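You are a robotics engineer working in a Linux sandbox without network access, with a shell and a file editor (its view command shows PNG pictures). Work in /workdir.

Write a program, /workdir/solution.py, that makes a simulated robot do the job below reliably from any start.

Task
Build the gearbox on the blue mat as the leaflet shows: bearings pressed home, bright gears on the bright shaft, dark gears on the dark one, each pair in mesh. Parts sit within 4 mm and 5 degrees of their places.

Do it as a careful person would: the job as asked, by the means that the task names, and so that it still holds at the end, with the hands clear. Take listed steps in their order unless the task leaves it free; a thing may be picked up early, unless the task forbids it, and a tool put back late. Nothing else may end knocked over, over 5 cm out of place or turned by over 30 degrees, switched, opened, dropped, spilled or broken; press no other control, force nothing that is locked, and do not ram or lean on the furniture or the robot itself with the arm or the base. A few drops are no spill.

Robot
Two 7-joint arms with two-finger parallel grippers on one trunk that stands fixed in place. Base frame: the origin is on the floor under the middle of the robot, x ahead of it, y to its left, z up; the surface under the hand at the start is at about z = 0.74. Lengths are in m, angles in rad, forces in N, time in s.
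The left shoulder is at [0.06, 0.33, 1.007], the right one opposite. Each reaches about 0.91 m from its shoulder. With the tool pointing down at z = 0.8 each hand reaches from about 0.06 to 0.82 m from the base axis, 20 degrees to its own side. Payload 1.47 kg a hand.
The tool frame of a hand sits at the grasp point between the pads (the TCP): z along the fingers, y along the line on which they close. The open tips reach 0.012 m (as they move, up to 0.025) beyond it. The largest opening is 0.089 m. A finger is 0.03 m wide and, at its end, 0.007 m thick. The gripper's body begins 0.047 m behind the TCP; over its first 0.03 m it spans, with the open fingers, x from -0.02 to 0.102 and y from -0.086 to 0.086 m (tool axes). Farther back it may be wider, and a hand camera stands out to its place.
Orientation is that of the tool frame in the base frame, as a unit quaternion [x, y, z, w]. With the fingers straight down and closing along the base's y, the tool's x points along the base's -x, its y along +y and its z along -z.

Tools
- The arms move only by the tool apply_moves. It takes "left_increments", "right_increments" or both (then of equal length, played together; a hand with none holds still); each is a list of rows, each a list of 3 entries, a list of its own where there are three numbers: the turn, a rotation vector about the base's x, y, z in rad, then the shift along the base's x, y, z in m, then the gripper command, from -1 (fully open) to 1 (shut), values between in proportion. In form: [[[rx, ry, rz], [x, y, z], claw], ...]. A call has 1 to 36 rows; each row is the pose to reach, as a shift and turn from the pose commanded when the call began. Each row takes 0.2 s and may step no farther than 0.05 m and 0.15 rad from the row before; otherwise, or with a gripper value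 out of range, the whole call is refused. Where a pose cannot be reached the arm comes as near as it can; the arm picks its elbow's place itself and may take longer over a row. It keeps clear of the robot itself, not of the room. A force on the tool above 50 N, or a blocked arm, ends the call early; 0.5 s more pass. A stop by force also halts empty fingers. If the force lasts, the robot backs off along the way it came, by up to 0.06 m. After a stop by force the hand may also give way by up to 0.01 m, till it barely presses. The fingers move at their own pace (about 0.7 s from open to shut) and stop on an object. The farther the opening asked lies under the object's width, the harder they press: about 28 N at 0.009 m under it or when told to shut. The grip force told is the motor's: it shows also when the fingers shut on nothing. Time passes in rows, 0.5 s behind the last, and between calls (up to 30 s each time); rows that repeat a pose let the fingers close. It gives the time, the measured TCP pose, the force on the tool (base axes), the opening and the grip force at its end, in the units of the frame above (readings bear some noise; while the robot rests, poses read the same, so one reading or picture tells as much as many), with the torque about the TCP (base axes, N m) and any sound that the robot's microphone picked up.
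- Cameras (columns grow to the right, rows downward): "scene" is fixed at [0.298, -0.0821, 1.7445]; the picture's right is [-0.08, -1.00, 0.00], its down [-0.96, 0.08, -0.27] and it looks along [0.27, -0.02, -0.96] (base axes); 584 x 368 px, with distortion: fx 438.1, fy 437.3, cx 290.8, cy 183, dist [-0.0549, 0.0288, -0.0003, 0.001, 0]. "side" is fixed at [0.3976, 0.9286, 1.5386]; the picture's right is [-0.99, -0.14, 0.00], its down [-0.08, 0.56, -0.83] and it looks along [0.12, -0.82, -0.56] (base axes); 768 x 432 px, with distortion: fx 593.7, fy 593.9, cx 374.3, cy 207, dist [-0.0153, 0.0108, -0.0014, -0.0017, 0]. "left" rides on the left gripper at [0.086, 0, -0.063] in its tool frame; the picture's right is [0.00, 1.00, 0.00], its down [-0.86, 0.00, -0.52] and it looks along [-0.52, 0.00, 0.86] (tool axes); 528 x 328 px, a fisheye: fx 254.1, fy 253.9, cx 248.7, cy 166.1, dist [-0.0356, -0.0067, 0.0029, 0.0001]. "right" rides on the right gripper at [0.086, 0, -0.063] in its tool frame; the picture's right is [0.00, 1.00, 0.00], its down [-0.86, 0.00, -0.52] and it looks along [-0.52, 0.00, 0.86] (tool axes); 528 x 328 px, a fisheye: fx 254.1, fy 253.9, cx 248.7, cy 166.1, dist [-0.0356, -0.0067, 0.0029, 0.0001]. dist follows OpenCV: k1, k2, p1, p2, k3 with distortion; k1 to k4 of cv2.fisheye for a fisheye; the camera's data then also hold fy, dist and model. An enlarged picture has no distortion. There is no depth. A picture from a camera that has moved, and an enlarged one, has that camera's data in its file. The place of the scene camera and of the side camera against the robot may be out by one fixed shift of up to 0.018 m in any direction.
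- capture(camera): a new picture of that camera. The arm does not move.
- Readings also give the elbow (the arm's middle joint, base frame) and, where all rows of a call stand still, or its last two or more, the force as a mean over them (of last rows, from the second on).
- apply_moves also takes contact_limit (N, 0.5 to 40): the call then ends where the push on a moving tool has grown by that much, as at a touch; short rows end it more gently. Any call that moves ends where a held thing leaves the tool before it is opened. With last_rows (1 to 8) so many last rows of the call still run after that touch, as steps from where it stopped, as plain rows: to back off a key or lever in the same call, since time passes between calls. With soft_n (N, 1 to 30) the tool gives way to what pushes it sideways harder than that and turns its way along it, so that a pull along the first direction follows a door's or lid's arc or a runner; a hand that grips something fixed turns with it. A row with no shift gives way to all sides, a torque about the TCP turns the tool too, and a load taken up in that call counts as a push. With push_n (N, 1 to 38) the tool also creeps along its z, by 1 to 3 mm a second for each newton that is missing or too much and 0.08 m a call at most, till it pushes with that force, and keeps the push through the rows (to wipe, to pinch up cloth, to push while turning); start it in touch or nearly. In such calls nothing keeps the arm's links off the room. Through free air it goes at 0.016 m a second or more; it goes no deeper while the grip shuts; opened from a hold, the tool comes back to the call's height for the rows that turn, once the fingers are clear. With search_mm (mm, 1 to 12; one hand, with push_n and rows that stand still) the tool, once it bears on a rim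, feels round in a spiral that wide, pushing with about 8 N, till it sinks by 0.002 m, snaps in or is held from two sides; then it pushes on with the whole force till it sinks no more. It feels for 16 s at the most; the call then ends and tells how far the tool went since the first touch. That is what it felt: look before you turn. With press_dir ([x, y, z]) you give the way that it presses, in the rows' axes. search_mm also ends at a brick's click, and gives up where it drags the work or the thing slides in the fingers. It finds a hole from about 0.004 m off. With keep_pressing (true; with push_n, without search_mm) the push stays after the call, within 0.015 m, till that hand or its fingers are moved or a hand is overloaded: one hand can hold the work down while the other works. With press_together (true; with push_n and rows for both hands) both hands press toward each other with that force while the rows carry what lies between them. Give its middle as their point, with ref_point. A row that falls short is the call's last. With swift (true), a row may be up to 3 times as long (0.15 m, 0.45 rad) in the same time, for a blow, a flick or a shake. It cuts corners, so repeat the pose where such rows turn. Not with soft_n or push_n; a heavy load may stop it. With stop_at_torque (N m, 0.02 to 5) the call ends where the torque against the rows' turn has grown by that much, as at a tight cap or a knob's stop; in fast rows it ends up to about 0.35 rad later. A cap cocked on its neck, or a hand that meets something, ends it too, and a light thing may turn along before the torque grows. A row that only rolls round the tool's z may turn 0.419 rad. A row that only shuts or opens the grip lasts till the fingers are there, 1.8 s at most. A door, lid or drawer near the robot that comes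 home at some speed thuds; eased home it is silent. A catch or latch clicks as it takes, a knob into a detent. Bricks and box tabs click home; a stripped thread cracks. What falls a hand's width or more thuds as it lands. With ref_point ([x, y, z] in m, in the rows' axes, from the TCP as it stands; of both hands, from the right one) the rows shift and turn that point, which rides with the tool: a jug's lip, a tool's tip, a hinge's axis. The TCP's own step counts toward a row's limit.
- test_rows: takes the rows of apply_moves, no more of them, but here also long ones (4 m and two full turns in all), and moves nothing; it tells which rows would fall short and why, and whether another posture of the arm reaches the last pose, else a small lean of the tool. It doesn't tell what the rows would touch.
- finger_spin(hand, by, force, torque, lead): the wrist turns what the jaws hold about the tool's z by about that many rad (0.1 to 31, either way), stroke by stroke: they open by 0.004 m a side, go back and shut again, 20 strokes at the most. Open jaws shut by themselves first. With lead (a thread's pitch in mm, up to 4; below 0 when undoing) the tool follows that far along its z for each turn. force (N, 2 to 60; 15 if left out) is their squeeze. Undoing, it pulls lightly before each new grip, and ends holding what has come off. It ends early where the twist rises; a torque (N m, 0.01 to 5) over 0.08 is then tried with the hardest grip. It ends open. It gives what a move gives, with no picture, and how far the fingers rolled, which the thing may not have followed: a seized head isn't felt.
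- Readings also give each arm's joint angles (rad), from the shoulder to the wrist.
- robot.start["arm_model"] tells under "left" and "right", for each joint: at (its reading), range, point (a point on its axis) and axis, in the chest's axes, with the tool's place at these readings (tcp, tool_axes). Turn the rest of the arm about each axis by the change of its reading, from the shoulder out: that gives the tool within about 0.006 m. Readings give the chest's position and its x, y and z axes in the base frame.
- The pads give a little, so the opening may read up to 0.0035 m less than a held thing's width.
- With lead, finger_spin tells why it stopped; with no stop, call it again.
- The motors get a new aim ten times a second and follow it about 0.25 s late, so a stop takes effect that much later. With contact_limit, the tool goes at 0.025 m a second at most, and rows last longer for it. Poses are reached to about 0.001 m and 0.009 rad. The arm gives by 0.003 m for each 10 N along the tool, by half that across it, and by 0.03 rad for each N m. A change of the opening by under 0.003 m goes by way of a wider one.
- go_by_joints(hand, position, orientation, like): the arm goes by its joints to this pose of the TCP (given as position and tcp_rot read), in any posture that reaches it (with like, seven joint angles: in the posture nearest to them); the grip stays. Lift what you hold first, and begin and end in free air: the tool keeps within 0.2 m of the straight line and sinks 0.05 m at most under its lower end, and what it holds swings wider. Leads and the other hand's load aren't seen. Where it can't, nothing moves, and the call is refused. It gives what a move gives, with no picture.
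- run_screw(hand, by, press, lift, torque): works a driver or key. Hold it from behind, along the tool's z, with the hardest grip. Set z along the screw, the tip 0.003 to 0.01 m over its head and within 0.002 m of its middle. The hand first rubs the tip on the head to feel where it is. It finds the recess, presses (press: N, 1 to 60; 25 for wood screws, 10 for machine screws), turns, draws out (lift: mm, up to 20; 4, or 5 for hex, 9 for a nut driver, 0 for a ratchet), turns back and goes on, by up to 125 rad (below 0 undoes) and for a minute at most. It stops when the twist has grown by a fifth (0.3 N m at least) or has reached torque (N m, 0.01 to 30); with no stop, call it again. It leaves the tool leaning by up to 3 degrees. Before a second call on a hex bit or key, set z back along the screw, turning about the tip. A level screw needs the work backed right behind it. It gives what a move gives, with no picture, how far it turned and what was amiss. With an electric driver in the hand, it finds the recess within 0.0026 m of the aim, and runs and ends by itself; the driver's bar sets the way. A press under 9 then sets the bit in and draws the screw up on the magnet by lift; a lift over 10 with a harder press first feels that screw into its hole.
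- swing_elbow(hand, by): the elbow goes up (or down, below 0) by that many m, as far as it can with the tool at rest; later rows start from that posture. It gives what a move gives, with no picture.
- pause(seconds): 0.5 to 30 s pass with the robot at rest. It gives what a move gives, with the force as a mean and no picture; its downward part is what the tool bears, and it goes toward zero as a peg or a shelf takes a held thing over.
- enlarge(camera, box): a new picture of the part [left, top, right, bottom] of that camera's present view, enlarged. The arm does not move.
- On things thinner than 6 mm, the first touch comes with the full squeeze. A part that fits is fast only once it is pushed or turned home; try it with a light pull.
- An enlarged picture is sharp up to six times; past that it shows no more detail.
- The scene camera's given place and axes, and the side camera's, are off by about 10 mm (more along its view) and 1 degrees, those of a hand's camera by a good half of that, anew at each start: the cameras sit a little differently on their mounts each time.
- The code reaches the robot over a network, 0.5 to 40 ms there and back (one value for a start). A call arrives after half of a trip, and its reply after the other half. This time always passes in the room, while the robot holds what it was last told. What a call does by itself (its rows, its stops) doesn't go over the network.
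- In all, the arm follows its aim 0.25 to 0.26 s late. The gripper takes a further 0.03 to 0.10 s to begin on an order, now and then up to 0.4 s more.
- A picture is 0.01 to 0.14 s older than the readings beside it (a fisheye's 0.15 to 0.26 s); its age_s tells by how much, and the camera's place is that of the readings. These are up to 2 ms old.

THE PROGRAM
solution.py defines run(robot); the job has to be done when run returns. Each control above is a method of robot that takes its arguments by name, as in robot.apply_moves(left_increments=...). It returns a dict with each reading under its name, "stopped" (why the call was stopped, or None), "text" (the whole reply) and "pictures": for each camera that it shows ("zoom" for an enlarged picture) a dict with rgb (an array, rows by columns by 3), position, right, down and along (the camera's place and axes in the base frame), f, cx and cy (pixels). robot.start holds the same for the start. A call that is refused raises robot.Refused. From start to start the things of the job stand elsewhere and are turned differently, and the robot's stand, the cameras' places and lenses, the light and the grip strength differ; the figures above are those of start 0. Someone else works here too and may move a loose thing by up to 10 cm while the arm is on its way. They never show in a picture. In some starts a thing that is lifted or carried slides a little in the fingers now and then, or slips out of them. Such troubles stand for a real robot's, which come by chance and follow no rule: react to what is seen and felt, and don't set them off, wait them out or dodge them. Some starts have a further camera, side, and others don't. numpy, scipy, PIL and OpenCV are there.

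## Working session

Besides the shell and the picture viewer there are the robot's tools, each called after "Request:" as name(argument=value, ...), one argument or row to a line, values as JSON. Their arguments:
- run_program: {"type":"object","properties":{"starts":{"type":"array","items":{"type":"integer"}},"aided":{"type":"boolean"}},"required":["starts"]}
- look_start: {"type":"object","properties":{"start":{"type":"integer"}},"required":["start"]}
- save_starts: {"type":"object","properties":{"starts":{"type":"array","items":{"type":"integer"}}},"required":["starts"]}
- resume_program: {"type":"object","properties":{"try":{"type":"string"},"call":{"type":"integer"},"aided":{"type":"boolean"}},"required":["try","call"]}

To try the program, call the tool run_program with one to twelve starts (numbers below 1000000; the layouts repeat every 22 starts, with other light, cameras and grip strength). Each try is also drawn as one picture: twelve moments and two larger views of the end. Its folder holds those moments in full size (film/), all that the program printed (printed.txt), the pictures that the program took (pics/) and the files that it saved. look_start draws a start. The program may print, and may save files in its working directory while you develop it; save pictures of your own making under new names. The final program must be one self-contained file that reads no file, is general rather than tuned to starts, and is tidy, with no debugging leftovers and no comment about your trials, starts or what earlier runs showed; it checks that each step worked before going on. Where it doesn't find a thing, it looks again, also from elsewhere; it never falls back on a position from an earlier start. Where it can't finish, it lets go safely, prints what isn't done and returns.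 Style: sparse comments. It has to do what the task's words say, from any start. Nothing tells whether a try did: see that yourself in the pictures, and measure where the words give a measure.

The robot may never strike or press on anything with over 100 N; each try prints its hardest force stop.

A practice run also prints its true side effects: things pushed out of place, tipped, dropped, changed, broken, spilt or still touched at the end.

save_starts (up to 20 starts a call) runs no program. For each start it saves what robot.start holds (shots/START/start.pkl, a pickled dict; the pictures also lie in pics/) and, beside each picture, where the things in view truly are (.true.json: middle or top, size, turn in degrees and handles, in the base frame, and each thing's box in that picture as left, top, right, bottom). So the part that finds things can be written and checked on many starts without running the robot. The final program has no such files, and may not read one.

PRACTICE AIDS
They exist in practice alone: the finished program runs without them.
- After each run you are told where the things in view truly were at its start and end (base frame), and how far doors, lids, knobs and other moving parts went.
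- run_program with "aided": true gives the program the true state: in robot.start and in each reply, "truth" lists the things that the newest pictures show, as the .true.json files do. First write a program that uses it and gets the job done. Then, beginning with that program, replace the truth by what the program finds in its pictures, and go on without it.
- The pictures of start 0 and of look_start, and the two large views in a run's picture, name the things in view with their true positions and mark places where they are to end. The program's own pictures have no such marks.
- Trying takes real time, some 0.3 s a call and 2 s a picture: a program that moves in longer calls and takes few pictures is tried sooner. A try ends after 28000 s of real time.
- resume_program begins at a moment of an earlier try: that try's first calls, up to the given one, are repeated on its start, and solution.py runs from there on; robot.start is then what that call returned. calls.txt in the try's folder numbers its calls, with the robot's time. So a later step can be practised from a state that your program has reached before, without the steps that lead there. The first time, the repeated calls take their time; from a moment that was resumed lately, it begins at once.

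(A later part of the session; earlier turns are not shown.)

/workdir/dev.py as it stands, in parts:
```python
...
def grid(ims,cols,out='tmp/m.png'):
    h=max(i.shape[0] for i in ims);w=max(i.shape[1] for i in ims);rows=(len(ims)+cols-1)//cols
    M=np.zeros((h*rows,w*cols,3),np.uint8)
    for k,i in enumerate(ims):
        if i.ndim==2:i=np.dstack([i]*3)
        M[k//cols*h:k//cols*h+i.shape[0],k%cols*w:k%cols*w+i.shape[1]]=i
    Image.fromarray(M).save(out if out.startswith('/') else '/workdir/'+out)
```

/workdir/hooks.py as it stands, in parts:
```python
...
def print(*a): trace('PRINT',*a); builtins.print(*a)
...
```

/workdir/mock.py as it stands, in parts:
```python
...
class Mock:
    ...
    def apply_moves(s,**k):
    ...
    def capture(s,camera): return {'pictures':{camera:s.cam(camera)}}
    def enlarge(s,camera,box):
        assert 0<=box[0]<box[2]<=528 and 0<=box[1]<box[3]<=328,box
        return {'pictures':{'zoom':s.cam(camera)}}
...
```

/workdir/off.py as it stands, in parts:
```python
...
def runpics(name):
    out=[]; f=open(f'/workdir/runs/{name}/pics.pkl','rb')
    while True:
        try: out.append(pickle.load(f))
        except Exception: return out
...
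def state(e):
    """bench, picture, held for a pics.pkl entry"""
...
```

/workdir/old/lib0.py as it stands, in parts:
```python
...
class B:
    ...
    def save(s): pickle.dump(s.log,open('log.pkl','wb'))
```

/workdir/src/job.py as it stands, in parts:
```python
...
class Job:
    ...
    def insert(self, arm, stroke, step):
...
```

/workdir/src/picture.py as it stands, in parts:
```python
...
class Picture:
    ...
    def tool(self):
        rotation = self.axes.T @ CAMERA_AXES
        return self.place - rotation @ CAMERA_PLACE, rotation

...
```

Request:
run_program(
  starts=[0,2,5,14],
  aided=true,
)

```text
start 0: the program ran to its end; ended at 415 s after 231 calls; force stops 0; side effects: none; picture: runs/019_start0/film.png
truly, at the start (base frame, m): long bright shaft middle [0.724, -0.315, 0.796], turned -92.0 degrees; dark shaft middle [0.722, -0.361, 0.791], turned -92.0 degrees; short yellow-plated spindle middle [0.824, -0.385, 0.771], turned -159.0 degrees; shift drum middle [0.421, -0.263, 0.782], turned 140.0 degrees; bronze thrust collar middle [0.656, -0.006, 0.744], turned 32.0 degrees; bronze thrust collar middle [0.435, -0.187, 0.744], turned -73.0 degrees; hollow dowel middle [0.505, -0.277, 0.75], turned 101.0 degrees; bright red-ringed gear middle [0.511, -0.155, 0.746], turned 157.0 degrees; dark red-ringed gear middle [0.576, 0.212, 0.746], turned 47.0 degrees; bright yellow-ringed gear middle [0.444, 0.063, 0.746], turned 79.0 degrees; dark yellow-ringed gear middle [0.765, 0.156, 0.746], turned 63.0 degrees; bright green-ringed gear middle [0.552, 0.11, 0.746], turned 88.0 degrees; dark green-ringed gear middle [0.722, 0.039, 0.746], turned -107.0 degrees; bright blue-ringed gear middle [0.483, 0.196, 0.746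], turned 162.0 degrees; dark blue-ringed gear middle [0.571, 0.016, 0.746], turned -3.0 degrees; white-ringed kick pinion middle [0.356, -0.061, 0.746], turned 1.0 degrees
truly, at the end (base frame, m): long bright shaft middle [0.723, -0.313, 0.796], turned -70.0 degrees; dark shaft middle [0.629, -0.339, 0.752], turned -97.0 degrees; short yellow-plated spindle middle [0.829, -0.343, 0.749], turned 175.0 degrees; shift drum middle [0.421, -0.263, 0.782], turned 140.0 degrees; bronze thrust collar middle [0.656, -0.005, 0.744], turned 21.0 degrees; bronze thrust collar middle [0.429, -0.182, 0.751], turned -135.0 degrees; hollow dowel middle [0.507, -0.283, 0.745], turned -6.0 degrees; bright red-ringed gear middle [0.324, -0.118, 0.746], turned -169.0 degrees; dark red-ringed gear middle [0.576, 0.212, 0.746], turned 47.0 degrees; bright yellow-ringed gear middle [0.35, 0.106, 0.746], turned 63.0 degrees; dark yellow-ringed gear middle [0.765, 0.156, 0.746], turned 63.0 degrees; bright green-ringed gear middle [0.552, 0.11, 0.746], turned 88.0 degrees; dark green-ringed gear middle [0.722, 0.039, 0.746], turned -107.0 degrees; bright blue-ringed gear middle [0.483, 0.196, 0.746], turned 162.0 degrees; dark blue-ringed gear middle [0.571, 0.016, 0.746], turned -3.0 degrees; white-ringed kick pinion middle [0.356, -0.061, 0.746], turned 1.0 degrees

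start 2: the program ran to its end; ended at 447 s after 262 calls; force stops 0; side effects: main shaft was dropped, not set down; counter shaft was dropped, not set down; shift drum was dropped, not set down; kick spindle was dropped, not set down; picture: runs/019_start2/film.png
truly, at the start (base frame, m): long bright shaft middle [0.695, -0.263, 0.796], turned -87.0 degrees; dark shaft middle [0.698, -0.309, 0.791], turned -87.0 degrees; short yellow-plated spindle middle [0.592, -0.308, 0.771], turned 147.0 degrees; shift drum middle [0.432, -0.276, 0.782], turned 69.0 degrees; bronze thrust collar middle [0.717, -0.142, 0.744], turned 18.0 degrees; hollow dowel middle [0.567, 0.002, 0.75], turned -21.0 degrees; bronze thrust collar middle [0.574, -0.258, 0.744], turned 139.0 degrees; hollow dowel middle [0.726, -0.051, 0.75], turned -99.0 degrees; bright red-ringed gear middle [0.389, 0.042, 0.746], turned 31.0 degrees; dark red-ringed gear middle [0.473, -0.034, 0.746], turned 34.0 degrees; bright yellow-ringed gear middle [0.578, 0.063, 0.746], turned -74.0 degrees; dark yellow-ringed gear middle [0.64, 0.171, 0.746], turned -119.0 degrees; bright green-ringed gear middle [0.727, 0.154, 0.746], turned 5.0 degrees; dark green-ringed gear middle [0.66, 0.011, 0.746], turned -175.0 degrees; bright blue-ringed gear middle [0.401, -0.149, 0.746], turned 149.0 degrees; dark blue-ringed gear middle [0.349, 0.132, 0.746], turned 65.0 degrees
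truly, at the end (base frame, m): long bright shaft middle [0.694, -0.263, 0.796], turned -62.0 degrees; dark shaft middle [0.697, -0.309, 0.791], turned -97.0 degrees; short yellow-plated spindle middle [0.606, -0.355, 0.748], turned -160.0 degrees; shift drum middle [0.428, -0.273, 0.782], turned 63.0 degrees; bronze thrust collar middle [0.719, -0.14, 0.744], turned 10.0 degrees; hollow dowel middle [0.51, -0.019, 0.745], turned -71.0 degrees; bronze thrust collar middle [0.547, -0.261, 0.744], turned 61.0 degrees; hollow dowel middle [0.725, -0.05, 0.75], turned -93.0 degrees; bright red-ringed gear middle [0.395, 0.03, 0.746], turned 25.0 degrees; dark red-ringed gear middle [0.473, -0.034, 0.746], turned 35.0 degrees; bright yellow-ringed gear middle [0.448, 0.004, 0.746], turned -55.0 degrees; dark yellow-ringed gear middle [0.64, 0.171, 0.746], turned -119.0 degrees; bright green-ringed gear middle [0.727, 0.154, 0.746], turned 5.0 degrees; dark green-ringed gear middle [0.66, 0.011, 0.746], turned -175.0 degrees; bright blue-ringed gear middle [0.401, -0.149, 0.746], turned 149.0 degrees; dark blue-ringed gear middle [0.349, 0.132, 0.746], turned 65.0 degrees

start 5: the program ran to its end; ended at 423 s after 251 calls; force stops 0; side effects: none; picture: runs/019_start5/film.png
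truly, at the start (base frame, m): long bright shaft middle [0.719, -0.236, 0.796], turned -88.0 degrees; dark shaft middle [0.72, -0.282, 0.791], turned -88.0 degrees; short yellow-plated spindle middle [0.584, -0.26, 0.771], turned -107.0 degrees; shift drum middle [0.525, -0.306, 0.782], turned -61.0 degrees; bronze thrust collar middle [0.47, 0.009, 0.744], turned -104.0 degrees; hollow dowel middle [0.521, -0.423, 0.75], turned 41.0 degrees; bronze thrust collar middle [0.837, -0.392, 0.744], turned 113.0 degrees; bright red-ringed gear middle [0.823, 0.182, 0.746], turned -53.0 degrees; dark red-ringed gear middle [0.618, 0.177, 0.746], turned -119.0 degrees; bright yellow-ringed gear middle [0.456, -0.085, 0.746], turned 40.0 degrees; dark yellow-ringed gear middle [0.376, 0.173, 0.746], turned -106.0 degrees; bright green-ringed gear middle [0.586, 0.256, 0.746], turned -7.0 degrees; dark green-ringed gear middle [0.724, 0.122, 0.746], turned -160.0 degrees; bright blue-ringed gear middle [0.5, -0.19, 0.746], turned 5.0 degrees; dark blue-ringed gear middle [0.547, 0.063, 0.746], turned -174.0 degrees; white-ringed kick pinion middle [0.628, 0.065, 0.746], turned 136.0 degrees
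truly, at the end (base frame, m): long bright shaft middle [0.718, -0.236, 0.796], turned -124.0 degrees; dark shaft middle [0.72, -0.282, 0.791], turned -55.0 degrees; short yellow-plated spindle middle [0.566, -0.304, 0.748], turned -6.0 degrees; shift drum middle [0.524, -0.304, 0.782], turned -70.0 degrees; bronze thrust collar middle [0.471, 0.009, 0.744], turned -111.0 degrees; hollow dowel middle [0.466, -0.453, 0.75], turned 5.0 degrees; bronze thrust collar middle [0.862, -0.392, 0.744], turned 46.0 degrees; hollow dowel middle [0.841, -0.418, 0.745], turned 73.0 degrees; bright red-ringed gear middle [0.823, 0.182, 0.746], turned -53.0 degrees; dark red-ringed gear middle [0.618, 0.177, 0.746], turned -119.0 degrees; bright yellow-ringed gear middle [0.469, -0.093, 0.746], turned 37.0 degrees; dark yellow-ringed gear middle [0.376, 0.173, 0.746], turned -106.0 degrees; bright green-ringed gear middle [0.586, 0.256, 0.746], turned -7.0 degrees; dark green-ringed gear middle [0.724, 0.122, 0.746], turned -160.0 degrees; bright blue-ringed gear middle [0.5, -0.19, 0.746], turned 5.0 degrees; dark blue-ringed gear middle [0.547, 0.063, 0.746], turned -174.0 degrees

start 14: the program ran to its end; ended at 349 s after 206 calls; force stops 0; side effects: none; picture: runs/019_start14/film.png
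truly, at the start (base frame, m): long bright shaft middle [0.703, -0.273, 0.796], turned -87.0 degrees; dark shaft middle [0.705, -0.319, 0.791], turned -87.0 degrees; short yellow-plated spindle middle [0.668, -0.422, 0.781], turned -165.0 degrees; shift drum middle [0.583, -0.267, 0.782], turned 179.0 degrees; bronze thrust collar middle [0.599, -0.336, 0.744], turned 90.0 degrees; hollow dowel middle [0.512, -0.103, 0.75], turned 18.0 degrees; bronze thrust collar middle [0.754, -0.48, 0.744], turned -113.0 degrees; hollow dowel middle [0.512, -0.242, 0.75], turned -144.0 degrees; bright red-ringed gear middle [0.697, 0.081, 0.746], turned -148.0 degrees; dark red-ringed gear middle [0.439, -0.052, 0.746], turned 115.0 degrees; bright yellow-ringed gear middle [0.717, 0.023, 0.746], turned -96.0 degrees; dark yellow-ringed gear middle [0.786, 0.23, 0.746], turned 107.0 degrees; bright green-ringed gear middle [0.559, 0.058, 0.746], turned 61.0 degrees; dark green-ringed gear middle [0.664, 0.22, 0.746], turned 78.0 degrees; bright blue-ringed gear middle [0.398, -0.146, 0.746], turned 153.0 degrees; dark blue-ringed gear middle [0.445, 0.124, 0.746], turned 171.0 degrees
truly, at the end (base frame, m): long bright shaft middle [0.769, -0.257, 0.748], turned -4.0 degrees; dark shaft middle [0.705, -0.319, 0.791], turned -86.0 degrees; short yellow-plated spindle middle [0.671, -0.426, 0.781], turned 173.0 degrees; shift drum middle [0.579, -0.265, 0.756], turned 173.0 degrees; bronze thrust collar middle [0.6, -0.34, 0.744], turned 83.0 degrees; hollow dowel middle [0.539, -0.12, 0.745], turned 45.0 degrees; bronze thrust collar middle [0.831, -0.44, 0.744], turned -115.0 degrees; hollow dowel middle [0.534, -0.27, 0.745], turned -31.0 degrees; bright red-ringed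 gear middle [0.697, 0.081, 0.746], turned -148.0 degrees; dark red-ringed gear middle [0.439, -0.052, 0.746], turned 115.0 degrees; bright yellow-ringed gear middle [0.745, 0.011, 0.746], turned -91.0 degrees; dark yellow-ringed gear middle [0.786, 0.23, 0.746], turned 107.0 degrees; bright green-ringed gear middle [0.559, 0.058, 0.746], turned 61.0 degrees; dark green-ringed gear middle [0.664, 0.22, 0.746], turned 78.0 degrees; bright blue-ringed gear middle [0.398, -0.146, 0.746], turned 153.0 degrees; dark blue-ringed gear middle [0.445, 0.124, 0.746], turned 171.0 degrees
```

```bash
cd /workdir && for s in 0 2 5 14; do echo == $s; grep -E "DROP|TROUBLE|EXC|>" runs/019_start$s/log.txt | cut -c1-220; done; grep -A8 -i "side effects" runs/019_start2/printed.txt | head -20; cat runs/019_start2/printed.txt | tail -5
```

```text
== 0
144s #53 p21   > apply_moves  ['heard: thud']
161s #64 p25 DROP bright shaft 22 25 [ 723.89 -315.04  752.  ] ('long bright shaft', [0.722, -0.313, 0.796], 0, -70.0)
171s #72 p27   > apply_moves  ['heard: thud']
189s #83 p31 DROP dark shaft 28 31 [ 720.8  -359.86  752.  ] ('dark shaft', [0.629, -0.339, 0.752], 83, -97.0)
204s #92 p33   > apply_moves  ['heard: thud']
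227s #103 p37 DROP spindle 34 37 [ 823.33 -384.6   752.  ] ('short yellow-plated spindle', [0.829, -0.343, 0.749], 89, 175.0)
237s #111 p39   > apply_moves  ['heard: thud']
252s #122 p43 DROP dowel 40 43 [ 505.75 -277.21  752.  ] ('hollow dowel', [0.507, -0.283, 0.745], 90, -6.0)
270s #131 p45   > apply_moves  ['heard: thud']
278s #138 p47 DROP bearing 46 47 [ 698.14 -131.59  752.  ] None
291s #146 p49   > apply_moves  ['heard: thud']
305s #153 p51 DROP bearing 50 51 [ 522.46 -428.5   752.  ] None
315s #161 p53   > apply_moves  ['heard: thud']
332s #172 p57 DROP collar 54 57 [ 432.84 -186.34  752.  ] ('bronze thrust collar', [0.429, -0.182, 0.751], 90, -135.0)
344s #181 p59   > apply_moves  ['heard: thud']
360s #192 p63 DROP collar 60 63 [655.89  -6.   752.  ] ('bronze thrust collar', [0.656, -0.005, 0.744], 0, 21.0)
372s #201 p65   > apply_moves  ['heard: thud']
388s #212 p69 DROP bright red gear 66 69 [ 510.28 -153.33  752.  ] ('bright red-ringed gear', [0.324, -0.118, 0.746], 0, -169.0)
399s #220 p71   > apply_moves  ['heard: thud']
414s #231 p75 DROP bright yellow gear 72 75 [443.1   63.87 752.  ] ('bright yellow-ringed gear', [0.35, 0.106, 0.746], 180, 63.0)
== 2
136s #59 p23 DROP bright shaft 20 23 [ 695.42 -262.35  752.  ] ('long bright shaft', [0.695, -0.263, 0.796], 0, -63.0)
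166s #78 p29 DROP dark shaft 26 29 [ 698.52 -307.06  752.  ] ('dark shaft', [0.697, -0.309, 0.791], 0, -97.0)
176s #86 p31   > apply_moves  ['heard: thud']
194s #97 p35 DROP spindle 32 35 [ 592.11 -307.22  752.  ] ('short yellow-plated spindle', [0.606, -0.355, 0.748], 94, -160.0)
205s #105 p37   > apply_moves  ['heard: thud']
224s #116 p41 DROP shift drum 38 41 [ 430.89 -274.12  752.  ] ('shift drum', [0.428, -0.273, 0.782], 0, 63.0)
257s #135 p47 DROP dowel 44 47 [726.62 -50.88 752.  ] ('hollow dowel', [0.725, -0.05, 0.75], 0, -93.0)
289s #155 p53 DROP dowel 50 53 [568.34   2.32 752.  ] ('hollow dowel', [0.51, -0.019, 0.745], 90, -71.0)
301s #163 p55   > apply_moves  ['heard: thud']
310s #170 p57 DROP bearing 56 57 [ 500.51 -345.72  752.  ] None
320s #178 p59   > apply_moves  ['heard: thud']
329s #185 p61 DROP bearing 60 61 [ 445.19 -402.83  752.  ] None
342s #192 p63   > apply_moves stopped in row 7 (right hand): the held thing left the tool; the commanded pose is now the measured one []
342s #192 p63 TROUBLE the lift was stopped: stopped in row 7 (right hand): the held thing left the tool; the commanded pose is now the measured one
361s #204 p67 DROP collar 64 67 [ 577.3 -255.8  752. ] ('bronze thrust collar', [0.547, -0.261, 0.744], 180, 61.0)
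373s #213 p69   > apply_moves  ['heard: thud']
391s #224 p73 DROP collar 70 73 [ 717.72 -141.8   752.  ] ('bronze thrust collar', [0.719, -0.14, 0.744], 0, 10.0)
402s #232 p75   > apply_moves  ['heard: thud']
418s #243 p79 DROP bright red gear 76 79 [390.67  41.94 752.  ] ('bright red-ringed gear', [0.395, 0.03, 0.746], 0, 25.0)
428s #251 p81   > apply_moves  ['heard: thud']
446s #262 p85 DROP bright yellow gear 82 85 [578.48  64.48 752.  ] ('bright yellow-ringed gear', [0.448, 0.004, 0.746], 0, -55.0)
== 5
118s #50 p20   > apply_moves  ['heard: thud']
137s #61 p24 DROP bright shaft 21 24 [ 718.16 -238.18  752.  ] ('long bright shaft', [0.719, -0.236, 0.796], 0, -123.0)
147s #69 p26   > apply_moves  ['heard: thud']
164s #80 p30 DROP dark shaft 27 30 [ 719.68 -283.4   752.  ] ('dark shaft', [0.72, -0.282, 0.791], 0, -55.0)
190s #100 p36 DROP spindle 33 36 [ 583.6  -260.89  752.  ] ('short yellow-plated spindle', [0.566, -0.304, 0.748], 94, -6.0)
201s #107 p38   > apply_moves stopped in row 7 (right hand): the held thing left the tool; the commanded pose is now the measured one []
201s #107 p38 TROUBLE the lift was stopped: stopped in row 7 (right hand): the held thing left the tool; the commanded pose is now the measured one
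221s #119 p42 DROP shift drum 39 42 [ 526.45 -306.19  752.  ] ('shift drum', [0.524, -0.304, 0.782], 0, -70.0)
261s #141 p48 DROP dowel 45 48 [ 774.97 -422.31  752.  ] ('hollow dowel', [0.84, -0.418, 0.745], 90, 73.0)
272s #149 p50   > apply_moves  ['heard: thud']
274s #151 p50   > apply_moves stopped in row 1 (right hand): the arm was blocked (forearm on something outside); the commanded pose is now t []
292s #162 p54 DROP dowel 51 54 [ 521.   -424.51  752.  ] ('hollow dowel', [0.466, -0.453, 0.75], 0, 5.0)
316s #177 p58 DROP bearing 57 58 [738.19 -62.61 752.  ] None
330s #185 p60   > apply_moves  ['heard: thud']
340s #192 p62 DROP bearing 61 62 [ 614.23 -390.56  752.  ] None
350s #200 p64   > apply_moves  ['heard: thud']
364s #211 p68 DROP collar 65 68 [470.18   6.47 752.  ] ('bronze thrust collar', [0.471, 0.009, 0.744], 0, -111.0)
377s #220 p70   > apply_moves  ['heard: thud']
396s #232 p74 DROP collar 71 74 [ 839.06 -391.92  752.  ] ('bronze thrust collar', [0.862, -0.392, 0.744], 180, 46.0)
406s #240 p76   > apply_moves  ['heard: thud']
422s #251 p80 DROP bright yellow gear 77 80 [456.01 -85.7  752.  ] ('bright yellow-ringed gear', [0.469, -0.093, 0.746], 0, 37.0)
== 14
124s #49 p19   > apply_moves  ['heard: thud']
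142s #60 p23 DROP bright shaft 20 23 [ 703.48 -272.15  752.  ] ('long bright shaft', [0.769, -0.257, 0.748], 92, -4.0)
144s #63 p24 TROUBLE it has been moved
153s #70 p26   > apply_moves  ['heard: thud']
171s #81 p30 DROP spindle 27 30 [ 668.46 -422.4   752.  ] ('short yellow-plated spindle', [0.671, -0.426, 0.781], 0, 173.0)
182s #89 p32   > apply_moves  ['heard: thud']
198s #100 p36 DROP shift drum 33 36 [ 582.21 -266.97  752.  ] ('shift drum', [0.579, -0.265, 0.756], 90, 173.0)
208s #108 p38   > apply_moves  ['heard: thud']
222s #119 p42 DROP dowel 39 42 [ 512.19 -241.28  752.  ] ('hollow dowel', [0.534, -0.27, 0.745], 90, -31.0)
232s #127 p44   > apply_moves  ['heard: thud']
246s #138 p48 DROP dowel 45 48 [ 511.15 -102.47  752.  ] ('hollow dowel', [0.539, -0.12, 0.745], 90, 45.0)
258s #145 p49 TROUBLE the fingers did not close on it
277s #159 p53 DROP bearing 52 53 [ 732.63 -103.75  752.  ] None
287s #167 p55   > apply_moves  ['heard: thud']
302s #178 p59 DROP collar 56 59 [ 596.55 -336.45  752.  ] ('bronze thrust collar', [0.6, -0.34, 0.744], 0, 83.0)
315s #186 p60 TROUBLE the fingers did not close on it
349s #206 p66 DROP bright yellow gear 63 66 [720.09  22.59 752.  ] ('bright yellow-ringed gear', [0.745, 0.011, 0.746], 0, -91.0)
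```

```bash
cd /workdir && sed -n '/#14[1-9] /,/#153 /p' runs/019_start5/log.txt | cut -c1-250 | head -30; sed -n 143,154p runs/019_start5/calls.txt | cut -c1-400; ls runs/019_start5 runs/019_start5/film; grep -B3 -A3 "moved\|did not close" runs/019_start14/log.txt | cut -c1-200
```

```text
261s #141 p48 DROP dowel 45 48 [ 774.97 -422.31  752.  ] ('hollow dowel', [0.84, -0.418, 0.745], 90, 73.0)
261s #141 p48 STEP dowel
265s #144 p49 hover dowel@[ 521.2 -424.3  740.2] s0.71x1 [ 0.68 -0.22  0.  ]
268s #146 p49 gripped 9.90 10.00 [ 1.35 -0.09 35.85] [-0.5 -1.   0.5]
268s #147 p50   truth hollow dowel [ 1.24  0.77 -0.54] tilt 0
272s #149 p50   > apply_moves  ['heard: thud']
274s #151 p50   > apply_moves stopped in row 1 (right hand): the arm was blocked (forearm on something outside); the commanded pose is now t []
292s #162 p54 DROP dowel 51 54 [ 521.   -424.51  752.  ] ('hollow dowel', [0.466, -0.453, 0.75], 0, 5.0)
292s #162 p54 STEP bearing
299s #165 p55 hover bearing@[739.1 -62.6 740.2] s0.72x1 [ 0.1  -1.24  0.  ]
303s #167 p55 gripped 28.10 28.00 [ 3.42 -0.03 29.59] [-0.2  0.2  0.9]
303s #168 p56   truth long bright shaft [-167.15    2.62  -71.74] tilt 0
316s #177 p58 DROP bearing 57 58 [738.19 -62.61 752.  ] None
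316s #177 p58 STEP bearing
323s #180 p59 hover bearing@[ 615.5 -389.7  740.2] s0.74x1 [0.49 0.27 0.  ]
327s #182 p59 gripped 27.90 28.00 [-0.01  0.08 29.61] [0.3 0.6 0.2]
327s #183 p60   truth short yellow-plated spindle [-1.51 99.06 -2.56] tilt 94
330s #185 p60   > apply_moves  ['heard: thud']
340s #192 p62 DROP bearing 61 62 [ 614.23 -390.56  752.  ] None
340s #192 p62 STEP collar
343s #195 p63 hover collar@[470.1   7.1 740.2] s0.91x1 [0.1  0.18 0.  ]
346s #197 p63 gripped 22.10 22.00 [ 0.03 -0.15 27.65] [ 0.1  1.  -0.2]
346s #198 p64   truth bronze thrust collar [ 1.73 -0.04 -0.86] tilt 0
350s #200 p64   > apply_moves  ['heard: thud']
364s #211 p68 DROP collar 65 68 [470.18   6.47 752.  ] ('bronze thrust collar', [0.471, 0.009, 0.744], 0, -111.0)
364s #211 p68 STEP collar
370s #215 p69 hover collar@[ 839.  -392.6  740.2] s0.87x1 [0.85 0.05 0.  ]
374s #217 p69 gripped 21.50 22.00 [ 9.75  0.03 29.3 ] [-0.1  0.8  0.2]
374s #218 p70   truth bronze thrust collar [ 0.28  0.69 -0.91] tilt 0
377s #220 p70   > apply_moves  ['heard: thud']
143 264.7 s go_by_joints
144 265.1 s enlarge
145 267.4 s apply_moves
146 268.5 s apply_moves
147 268.8 s enlarge
148 270.9 s apply_moves
149 271.8 s apply_moves
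150 273.2 s apply_moves
151 274.0 s apply_moves
152 275.1 s apply_moves
153 280.9 s go_by_joints
154 282.1 s go_by_joints
runs/019_start5:
calls.txt
film
film.png
log.txt
pics
pics.pkl
printed.txt
solution.py

runs/019_start5/film:
00_0s.png
01_24s.png
02_47s.png
03_67s.png
04_107s.png
05_137s.png
06_165s.png
07_211s.png
08_248s.png
09_296s.png
10_371s.png
11_423s.png
142s #60 p23 DROP bright shaft 20 23 [ 703.48 -272.15  752.  ] ('long bright shaft', [0.769, -0.257, 0.748], 92, -4.0)
142s #60 p23 STEP dark shaft
144s #63 p24 hover dshaft@[ 705.4 -318.   745.4] s0.07x1 [0.03 1.19 0.  ]
144s #63 p24 TROUBLE it has been moved
144s #63 p24 STEP spindle
146s #65 p25 hover spindle@[ 668.3 -421.9  750.4] s0.54x1 [-0.08 -0.4   0.  ]
150s #67 p25 gripped 12.60 13.00 [-0.08  0.16 63.09] [ 0.2 -0.3  0. ]
--
246s #138 p48 STEP bearing
252s #141 p49 hover bearing@[ 732.4 -104.7  740.4] s0.76x1 [-0.4  -0.12  0.  ]
256s #143 p49 gripped 17.80 28.00 [ 3.96  0.06 29.62] [-1.  -0.5  2.5]
258s #145 p49 TROUBLE the fingers did not close on it
258s #145 p49 STEP bearing
260s #147 p50 hover bearing@[ 731.7 -103.4  740.4] s0.76x1 [-0.71  1.28  0.  ]
263s #149 p50 gripped 27.70 28.00 [-0.    0.07 29.61] [-1.   0.  -0.8]
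--
302s #178 p59 STEP collar
309s #182 p60 hover collar@[ 754.5 -479.9  740.4] s0.96x1 [ 0.25 -0.03  0.  ]
313s #184 p60 gripped 11.90 22.00 [ 5.24  0.04 29.49] [0.1 0.1 0.3]
315s #186 p60 TROUBLE the fingers did not close on it
315s #186 p60 STEP bright red gear
315s #186 p60 STEP bright yellow gear
319s #190 p61 hover byellow@[718.1  23.1 740.4] s0.78x1 [2.07 2.09 0.  ]
```

View /workdir/runs/019_start5/film.png

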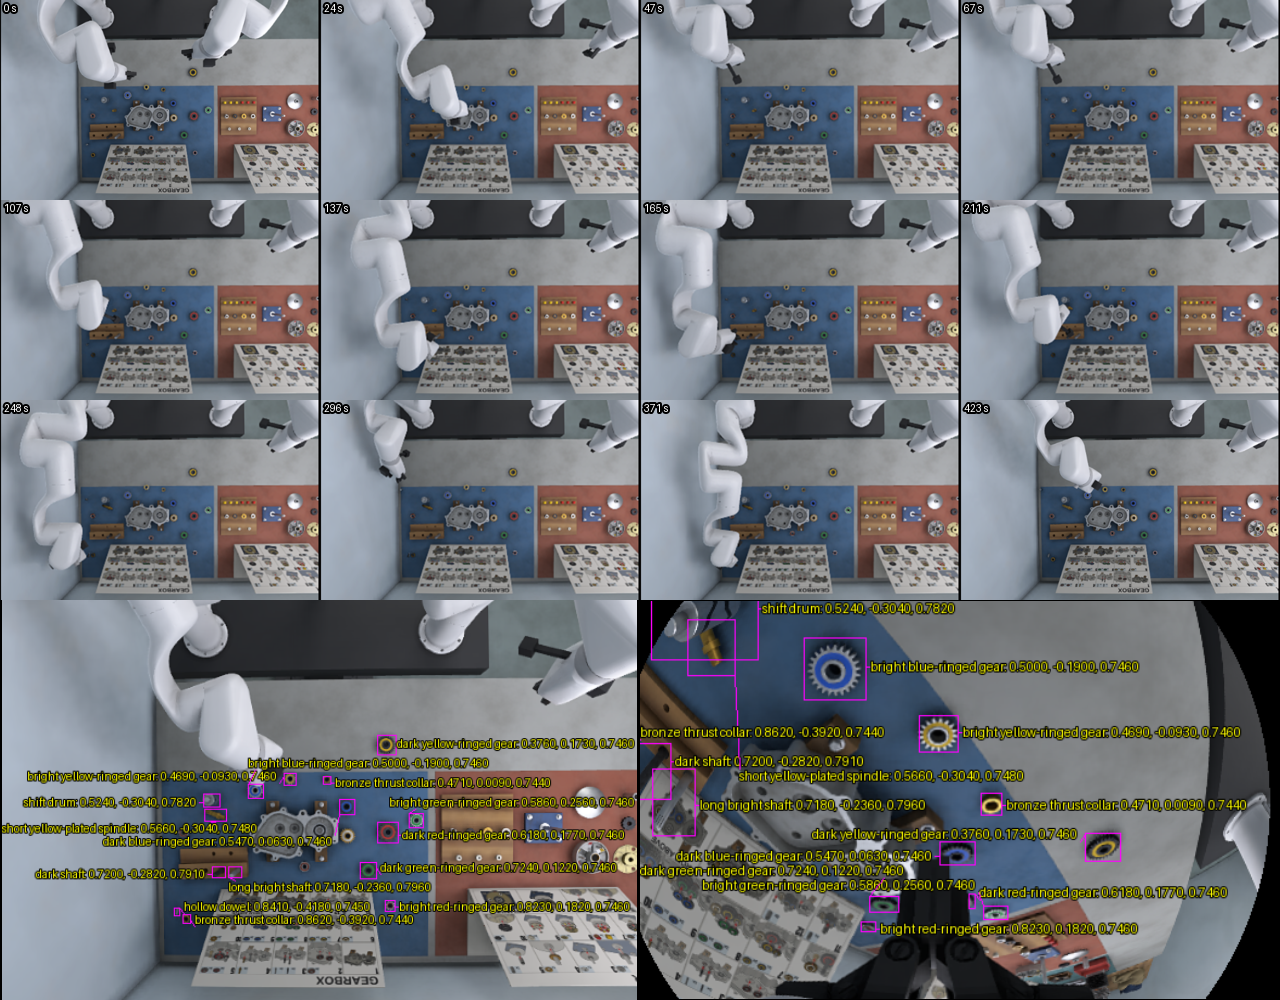

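```bash
cd /workdir && cat > tmp/dv.py <<'E'
import sys; sys.path.insert(0,'/workdir')
from off import *
ims=[]
for a in sys.argv[1:]:
    r,ps=a.split(':'); E=runpics(r if '_' in r else '019_start'+r)
    for i in map(int,ps.split(',')):
        B,p,h=state(E[i-1]); im=cv2.resize(p.rgb,None,fx=380/p.rgb.shape[1],fy=380/p.rgb.shape[1],interpolation=cv2.INTER_AREA); cv2.putText(im,f'{r} p{i} {p.rgb.shape[1]}',(4,16),0,0.5,(255,255,0)); ims.append(im)
grid(ims,4)
E
timeout 100 python tmp/dv.py 0:28,30,36,42,54,56 2:34,52 14:20,22,35,41 5:47,35 0:47,51
```

```text
(no output)
```

View /workdir/tmp/m.png

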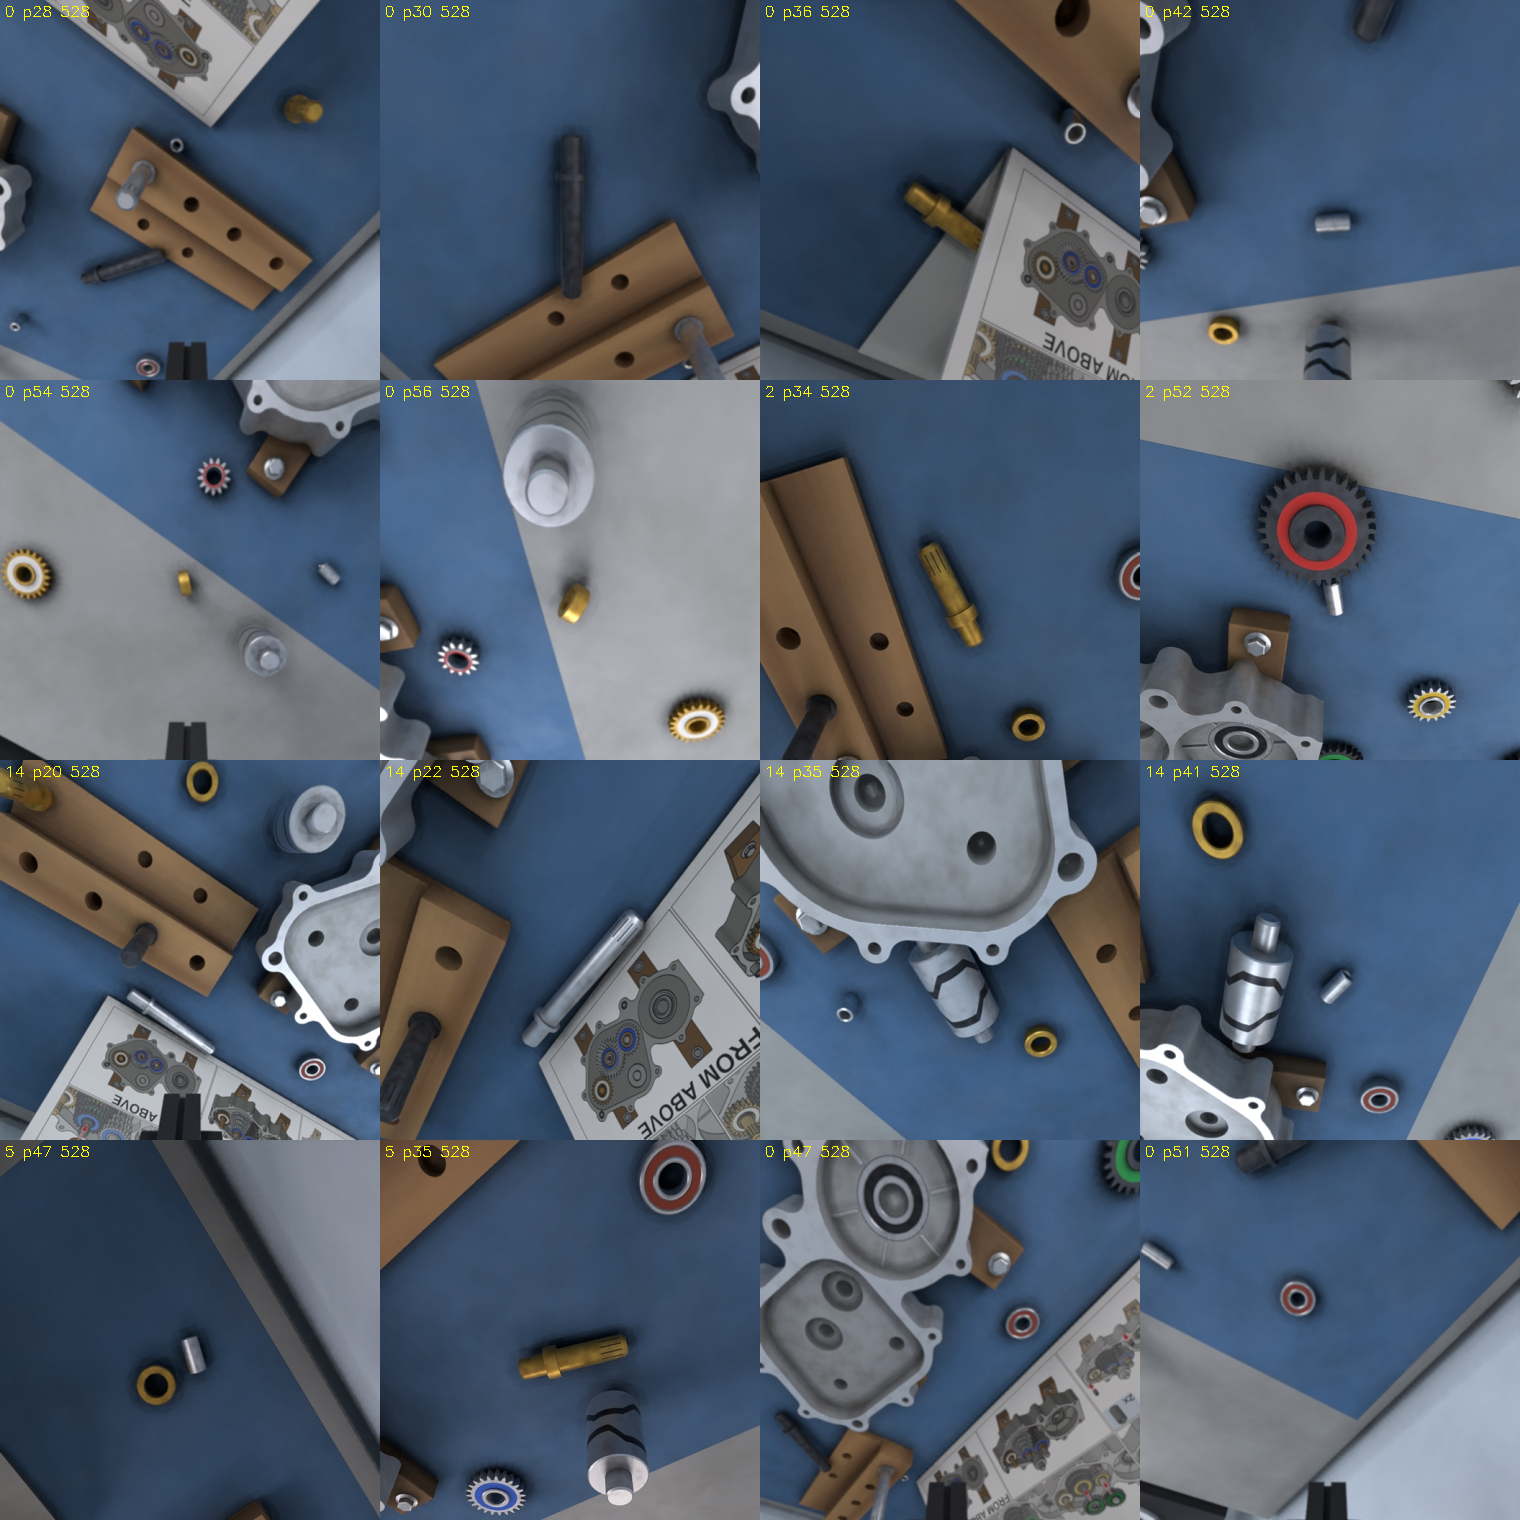

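```bash
cd /workdir && sed -n 139,146p runs/019_start14/calls.txt; cat > solution.py <<'E'
import numpy as np
from PIL import Image
def run(robot):
    print(robot.start['text'][:900])
    r=robot.capture(camera='right'); Image.fromarray(r['pictures']['right']['rgb']).save('a.png')
    r=robot.enlarge(camera='right',box=[170,100,330,260]); Image.fromarray(r['pictures']['zoom']['rgb']).save('b.png')
E
```

```text
139 250.1 s apply_moves
140 252.5 s go_by_joints
141 252.8 s enlarge
142 255.2 s apply_moves
143 256.3 s apply_moves
144 257.2 s apply_moves
145 258.2 s apply_moves
146 259.5 s go_by_joints
```

Request:
resume_program(
  try="019_start14",
  call=143,
)

```text
start 14: the program ran to its end; ended at 257 s after 2 calls; force stops 0; side effects: gear bearing is still touched; picture: runs/020_start14/film.png
truly, at the start (base frame, m): long bright shaft middle [0.703, -0.273, 0.796], turned -87.0 degrees; dark shaft middle [0.705, -0.319, 0.791], turned -87.0 degrees; short yellow-plated spindle middle [0.668, -0.422, 0.781], turned -165.0 degrees; shift drum middle [0.583, -0.267, 0.782], turned 179.0 degrees; bronze thrust collar middle [0.599, -0.336, 0.744], turned 90.0 degrees; hollow dowel middle [0.512, -0.103, 0.75], turned 18.0 degrees; bronze thrust collar middle [0.754, -0.48, 0.744], turned -113.0 degrees; hollow dowel middle [0.512, -0.242, 0.75], turned -144.0 degrees; bright red-ringed gear middle [0.697, 0.081, 0.746], turned -148.0 degrees; dark red-ringed gear middle [0.439, -0.052, 0.746], turned 115.0 degrees; bright yellow-ringed gear middle [0.717, 0.023, 0.746], turned -96.0 degrees; dark yellow-ringed gear middle [0.786, 0.23, 0.746], turned 107.0 degrees; bright green-ringed gear middle [0.559, 0.058, 0.746], turned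 61.0 degrees; dark green-ringed gear middle [0.664, 0.22, 0.746], turned 78.0 degrees; bright blue-ringed gear middle [0.398, -0.146, 0.746], turned 153.0 degrees; dark blue-ringed gear middle [0.445, 0.124, 0.746], turned 171.0 degrees
truly, at the end (base frame, m): long bright shaft middle [0.769, -0.257, 0.748], turned -4.0 degrees; dark shaft middle [0.705, -0.319, 0.791], turned -86.0 degrees; short yellow-plated spindle middle [0.671, -0.426, 0.781], turned 173.0 degrees; shift drum middle [0.579, -0.265, 0.756], turned 173.0 degrees; bronze thrust collar middle [0.599, -0.336, 0.744], turned 90.0 degrees; hollow dowel middle [0.539, -0.12, 0.745], turned 45.0 degrees; bronze thrust collar middle [0.754, -0.48, 0.744], turned -113.0 degrees; hollow dowel middle [0.534, -0.27, 0.745], turned -31.0 degrees; bright red-ringed gear middle [0.697, 0.081, 0.746], turned -148.0 degrees; dark red-ringed gear middle [0.439, -0.052, 0.746], turned 115.0 degrees; bright yellow-ringed gear middle [0.717, 0.023, 0.746], turned -96.0 degrees; dark yellow-ringed gear middle [0.786, 0.23, 0.746], turned 107.0 degrees; bright green-ringed gear middle [0.559, 0.058, 0.746], turned 61.0 degrees; dark green-ringed gear middle [0.664, 0.22, 0.746], turned 78.0 degrees; bright blue-ringed gear middle [0.398, -0.146, 0.746], turned 153.0 degrees; dark blue-ringed gear middle [0.445, 0.124, 0.746], turned 171.0 degrees
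time: 256.3
left_position: [0.2999, 0.4499, 1.0498]
left_tcp_rot: [-0.478, 0.878, 0.0, 0.002]
left_ft_force: [0.2, 0.2, 1.0]
left_mean force: [0.04, 0.09, 0.24]
left_torque: [0.01, 0.01, 0.0]
left_grip_width: 0.0
left_grasp_force: 22.5
left_joint angles: [-0.401, -0.737, -0.042, 2.424, -0.03, 1.45, -2.574]
left_elbow: [-0.0834, 0.2737, 1.2586]
right_position: [0.7346, -0.1012, 0.7751]
right_tcp_rot: [-0.321, 0.947, -0.001, 0.001]
right_ft_force: [0.4, 0.6, 3.0]
right_mean force: [-0.42, 0.25, 2.51]
right_torque: [-0.01, -0.01, 0.02]
right_grip_width: 0.018
right_grasp_force: 0.1
right_joint angles: [0.328, 1.154, -0.002, 0.801, 0.0, 1.185, 2.813]
right_elbow: [0.3336, -0.2352, 1.0752]
right joints allow a turn about the tool's z of: [0.349, -6.109]
chest position: [-0.0002, 0.0, 1.0069]
chest axes: [[1.0, 0.0, 0.0001], [0.0, 1.0, 0.0], [-0.0001, 0.0, 1.0]]
```

```bash
cd /workdir && cat runs/020_start14/printed.txt | tail -8; ls runs/020_start14; python - <<'E'
from PIL import Image
a=Image.open('/workdir/runs/020_start14/a.png').convert('RGB'); b=Image.open('/workdir/runs/020_start14/b.png').convert('RGB').resize((400,400))
im=Image.new('RGB',(930,400)); im.paste(a,(0,0)); im.paste(b,(530,0)); im.save('/workdir/tmp/m.png')
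E
cat > solution.py <<'E'
def run(robot):
    print(robot.start['text'][:300]); print(robot.start['text'][-1100:]); print(robot.start['stopped'])
E
```

```text
right_torque: [-0.01, -0.01, 0.02]
right_grip_width: 0.018
right_grasp_force: 0.1
right_joint angles: [0.328, 1.154, -0.002, 0.801, 0.0, 1.185, 2.813]
right_elbow: [0.3336, -0.2352, 1.0752]
right joints allow a turn about the tool's z of: [0.349, -6.109]
chest position: [-0.0002, 0.0, 1.0069]
chest axes: [[1.0, 0.0, 0.0001], [0.0, 1.0, 0.0], [-0.0001, 0.0, 1.0]]
a.png
b.png
calls.txt
film
film.png
pics
printed.txt
solution.py
```

View /workdir/tmp/m.png

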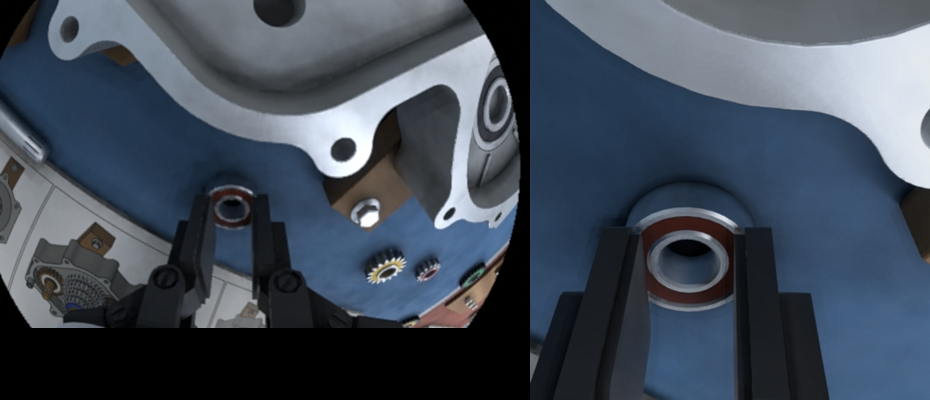

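Request:
resume_program(
  try="019_start14",
  call=142,
)

```text
start 14: the program ran to its end; ended at 255 s after 0 calls; force stops 0; side effects: none; picture: runs/021_start14/film.png
truly, at the start (base frame, m): long bright shaft middle [0.703, -0.273, 0.796], turned -87.0 degrees; dark shaft middle [0.705, -0.319, 0.791], turned -87.0 degrees; short yellow-plated spindle middle [0.668, -0.422, 0.781], turned -165.0 degrees; shift drum middle [0.583, -0.267, 0.782], turned 179.0 degrees; bronze thrust collar middle [0.599, -0.336, 0.744], turned 90.0 degrees; hollow dowel middle [0.512, -0.103, 0.75], turned 18.0 degrees; bronze thrust collar middle [0.754, -0.48, 0.744], turned -113.0 degrees; hollow dowel middle [0.512, -0.242, 0.75], turned -144.0 degrees; bright red-ringed gear middle [0.697, 0.081, 0.746], turned -148.0 degrees; dark red-ringed gear middle [0.439, -0.052, 0.746], turned 115.0 degrees; bright yellow-ringed gear middle [0.717, 0.023, 0.746], turned -96.0 degrees; dark yellow-ringed gear middle [0.786, 0.23, 0.746], turned 107.0 degrees; bright green-ringed gear middle [0.559, 0.058, 0.746], turned 61.0 degrees; dark green-ringed gear middle [0.664, 0.22, 0.746], turned 78.0 degrees; bright blue-ringed gear middle [0.398, -0.146, 0.746], turned 153.0 degrees; dark blue-ringed gear middle [0.445, 0.124, 0.746], turned 171.0 degrees
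truly, at the end (base frame, m): long bright shaft middle [0.769, -0.257, 0.748], turned -4.0 degrees; dark shaft middle [0.705, -0.319, 0.791], turned -86.0 degrees; short yellow-plated spindle middle [0.671, -0.426, 0.781], turned 173.0 degrees; shift drum middle [0.579, -0.265, 0.756], turned 173.0 degrees; bronze thrust collar middle [0.599, -0.336, 0.744], turned 90.0 degrees; hollow dowel middle [0.539, -0.12, 0.745], turned 45.0 degrees; bronze thrust collar middle [0.754, -0.48, 0.744], turned -113.0 degrees; hollow dowel middle [0.534, -0.27, 0.745], turned -31.0 degrees; bright red-ringed gear middle [0.697, 0.081, 0.746], turned -148.0 degrees; dark red-ringed gear middle [0.439, -0.052, 0.746], turned 115.0 degrees; bright yellow-ringed gear middle [0.717, 0.023, 0.746], turned -96.0 degrees; dark yellow-ringed gear middle [0.786, 0.23, 0.746], turned 107.0 degrees; bright green-ringed gear middle [0.559, 0.058, 0.746], turned 61.0 degrees; dark green-ringed gear middle [0.664, 0.22, 0.746], turned 78.0 degrees; bright blue-ringed gear middle [0.398, -0.146, 0.746], turned 153.0 degrees; dark blue-ringed gear middle [0.445, 0.124, 0.746], turned 171.0 degrees
time: 255.2
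left_position: [0.3, 0.4499, 1.0498]
left_tcp_rot: [-0.478, 0.878, 0.0, 0.002]
left_ft_force: [0.2, 0.2, 1.0]
left_torque: [0.01, 0.01, 0.03]
left_grip_width: 0.0001
left_grasp_force: 22.8
left_joint angles: [-0.401, -0.737, -0.042, 2.424, -0.03, 1.45, -2.574]
left_elbow: [-0.086, 0.2689
time: 255.2
left_position: [0.3, 0.4499, 1.0498]
left_tcp_rot: [-0.478, 0.878, 0.0, 0.002]
left_ft_force: [0.2, 0.2, 1.0]
left_torque: [0.01, 0.01, 0.03]
left_grip_width: 0.0001
left_grasp_force: 22.8
left_joint angles: [-0.401, -0.737, -0.042, 2.424, -0.03, 1.45, -2.574]
left_elbow: [-0.086, 0.2689, 1.2581]
right_position: [0.7341, -0.1023, 0.773]
right_tcp_rot: [-0.321, 0.947, -0.001, 0.0]
right_ft_force: [0.2, 0.5, -0.2]
right_torque: [0.04, 0.01, -0.02]
right_grip_width: 0.0379
right_grasp_force: 0.1
right_joint angles: [0.326, 1.152, -0.002, 0.808, 0.002, 1.182, 2.813]
right_elbow: [0.3349, -0.2357, 1.0772]
right joints allow a turn about the tool's z of: [0.349, -6.109]
chest position: [-0.0001, 0.0, 1.0069]
chest axes: [[1.0, 0.0, 0.0], [0.0, 1.0, 0.0], [0.0, 0.0, 1.0]]
None
```

```bash
cd /workdir && cat > tmp/q.py <<'E'
import sys; sys.path.insert(0,'/workdir')
from off import *
E=runpics('019_start14')
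for i in (38,44,49,50,51,54,55):
    B,p,h=state(E[i-1]); t,R=p.tool(); print(i,E[i-1]['n'],t*1e3,R[:,2],R[:,0])
E
timeout 100 python tmp/q.py; cat > solution.py <<'E'
def run(robot):
    print(robot.start['right_position'],robot.start['right_joint angles'])
    for i in range(3):
        r=robot.pause(seconds=0.5); print(r['right_position'],r['right_joint angles'])
    r=robot.apply_moves(right_increments=[[[0,0,0],[0,0,0],0.1445]]); print(r['right_position'],r['right_joint angles'])
    r=robot.apply_moves(right_increments=[[[0,0,0],[0,0,-0.02],0.1445]]); print(r['right_position'],r['right_joint angles'])
    r=robot.apply_moves(right_increments=[[[0,0,0],[0,0,0],0.1445]]); print(r['right_position'],r['right_joint angles'])
E
```

```text
38 106 [ 512.24 -241.32  777.2 ] [-0. -0. -1.] [-0.5  -0.86  0.  ]
44 125 [ 511.06 -102.44  777.8 ] [ 0. -0. -1.] [-0.71 -0.71 -0.  ]
49 141 [ 736.56 -101.74  814.48] [ 0. -0. -1.] [-0.79 -0.61  0.  ]
50 147 [ 732.76 -104.22  815.2 ] [ 0. -0. -1.] [-0.79 -0.61  0.  ]
51 150 [ 732.58 -103.7   769.94] [ 0. -0. -1.] [-0.79 -0.61 -0.  ]
54 162 [ 598.96 -336.03  813.47] [ 0.  0. -1.] [-0.87  0.5  -0.  ]
55 165 [ 596.54 -336.46  768.67] [ 0. -0. -1.] [-0.86  0.5  -0.  ]
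```

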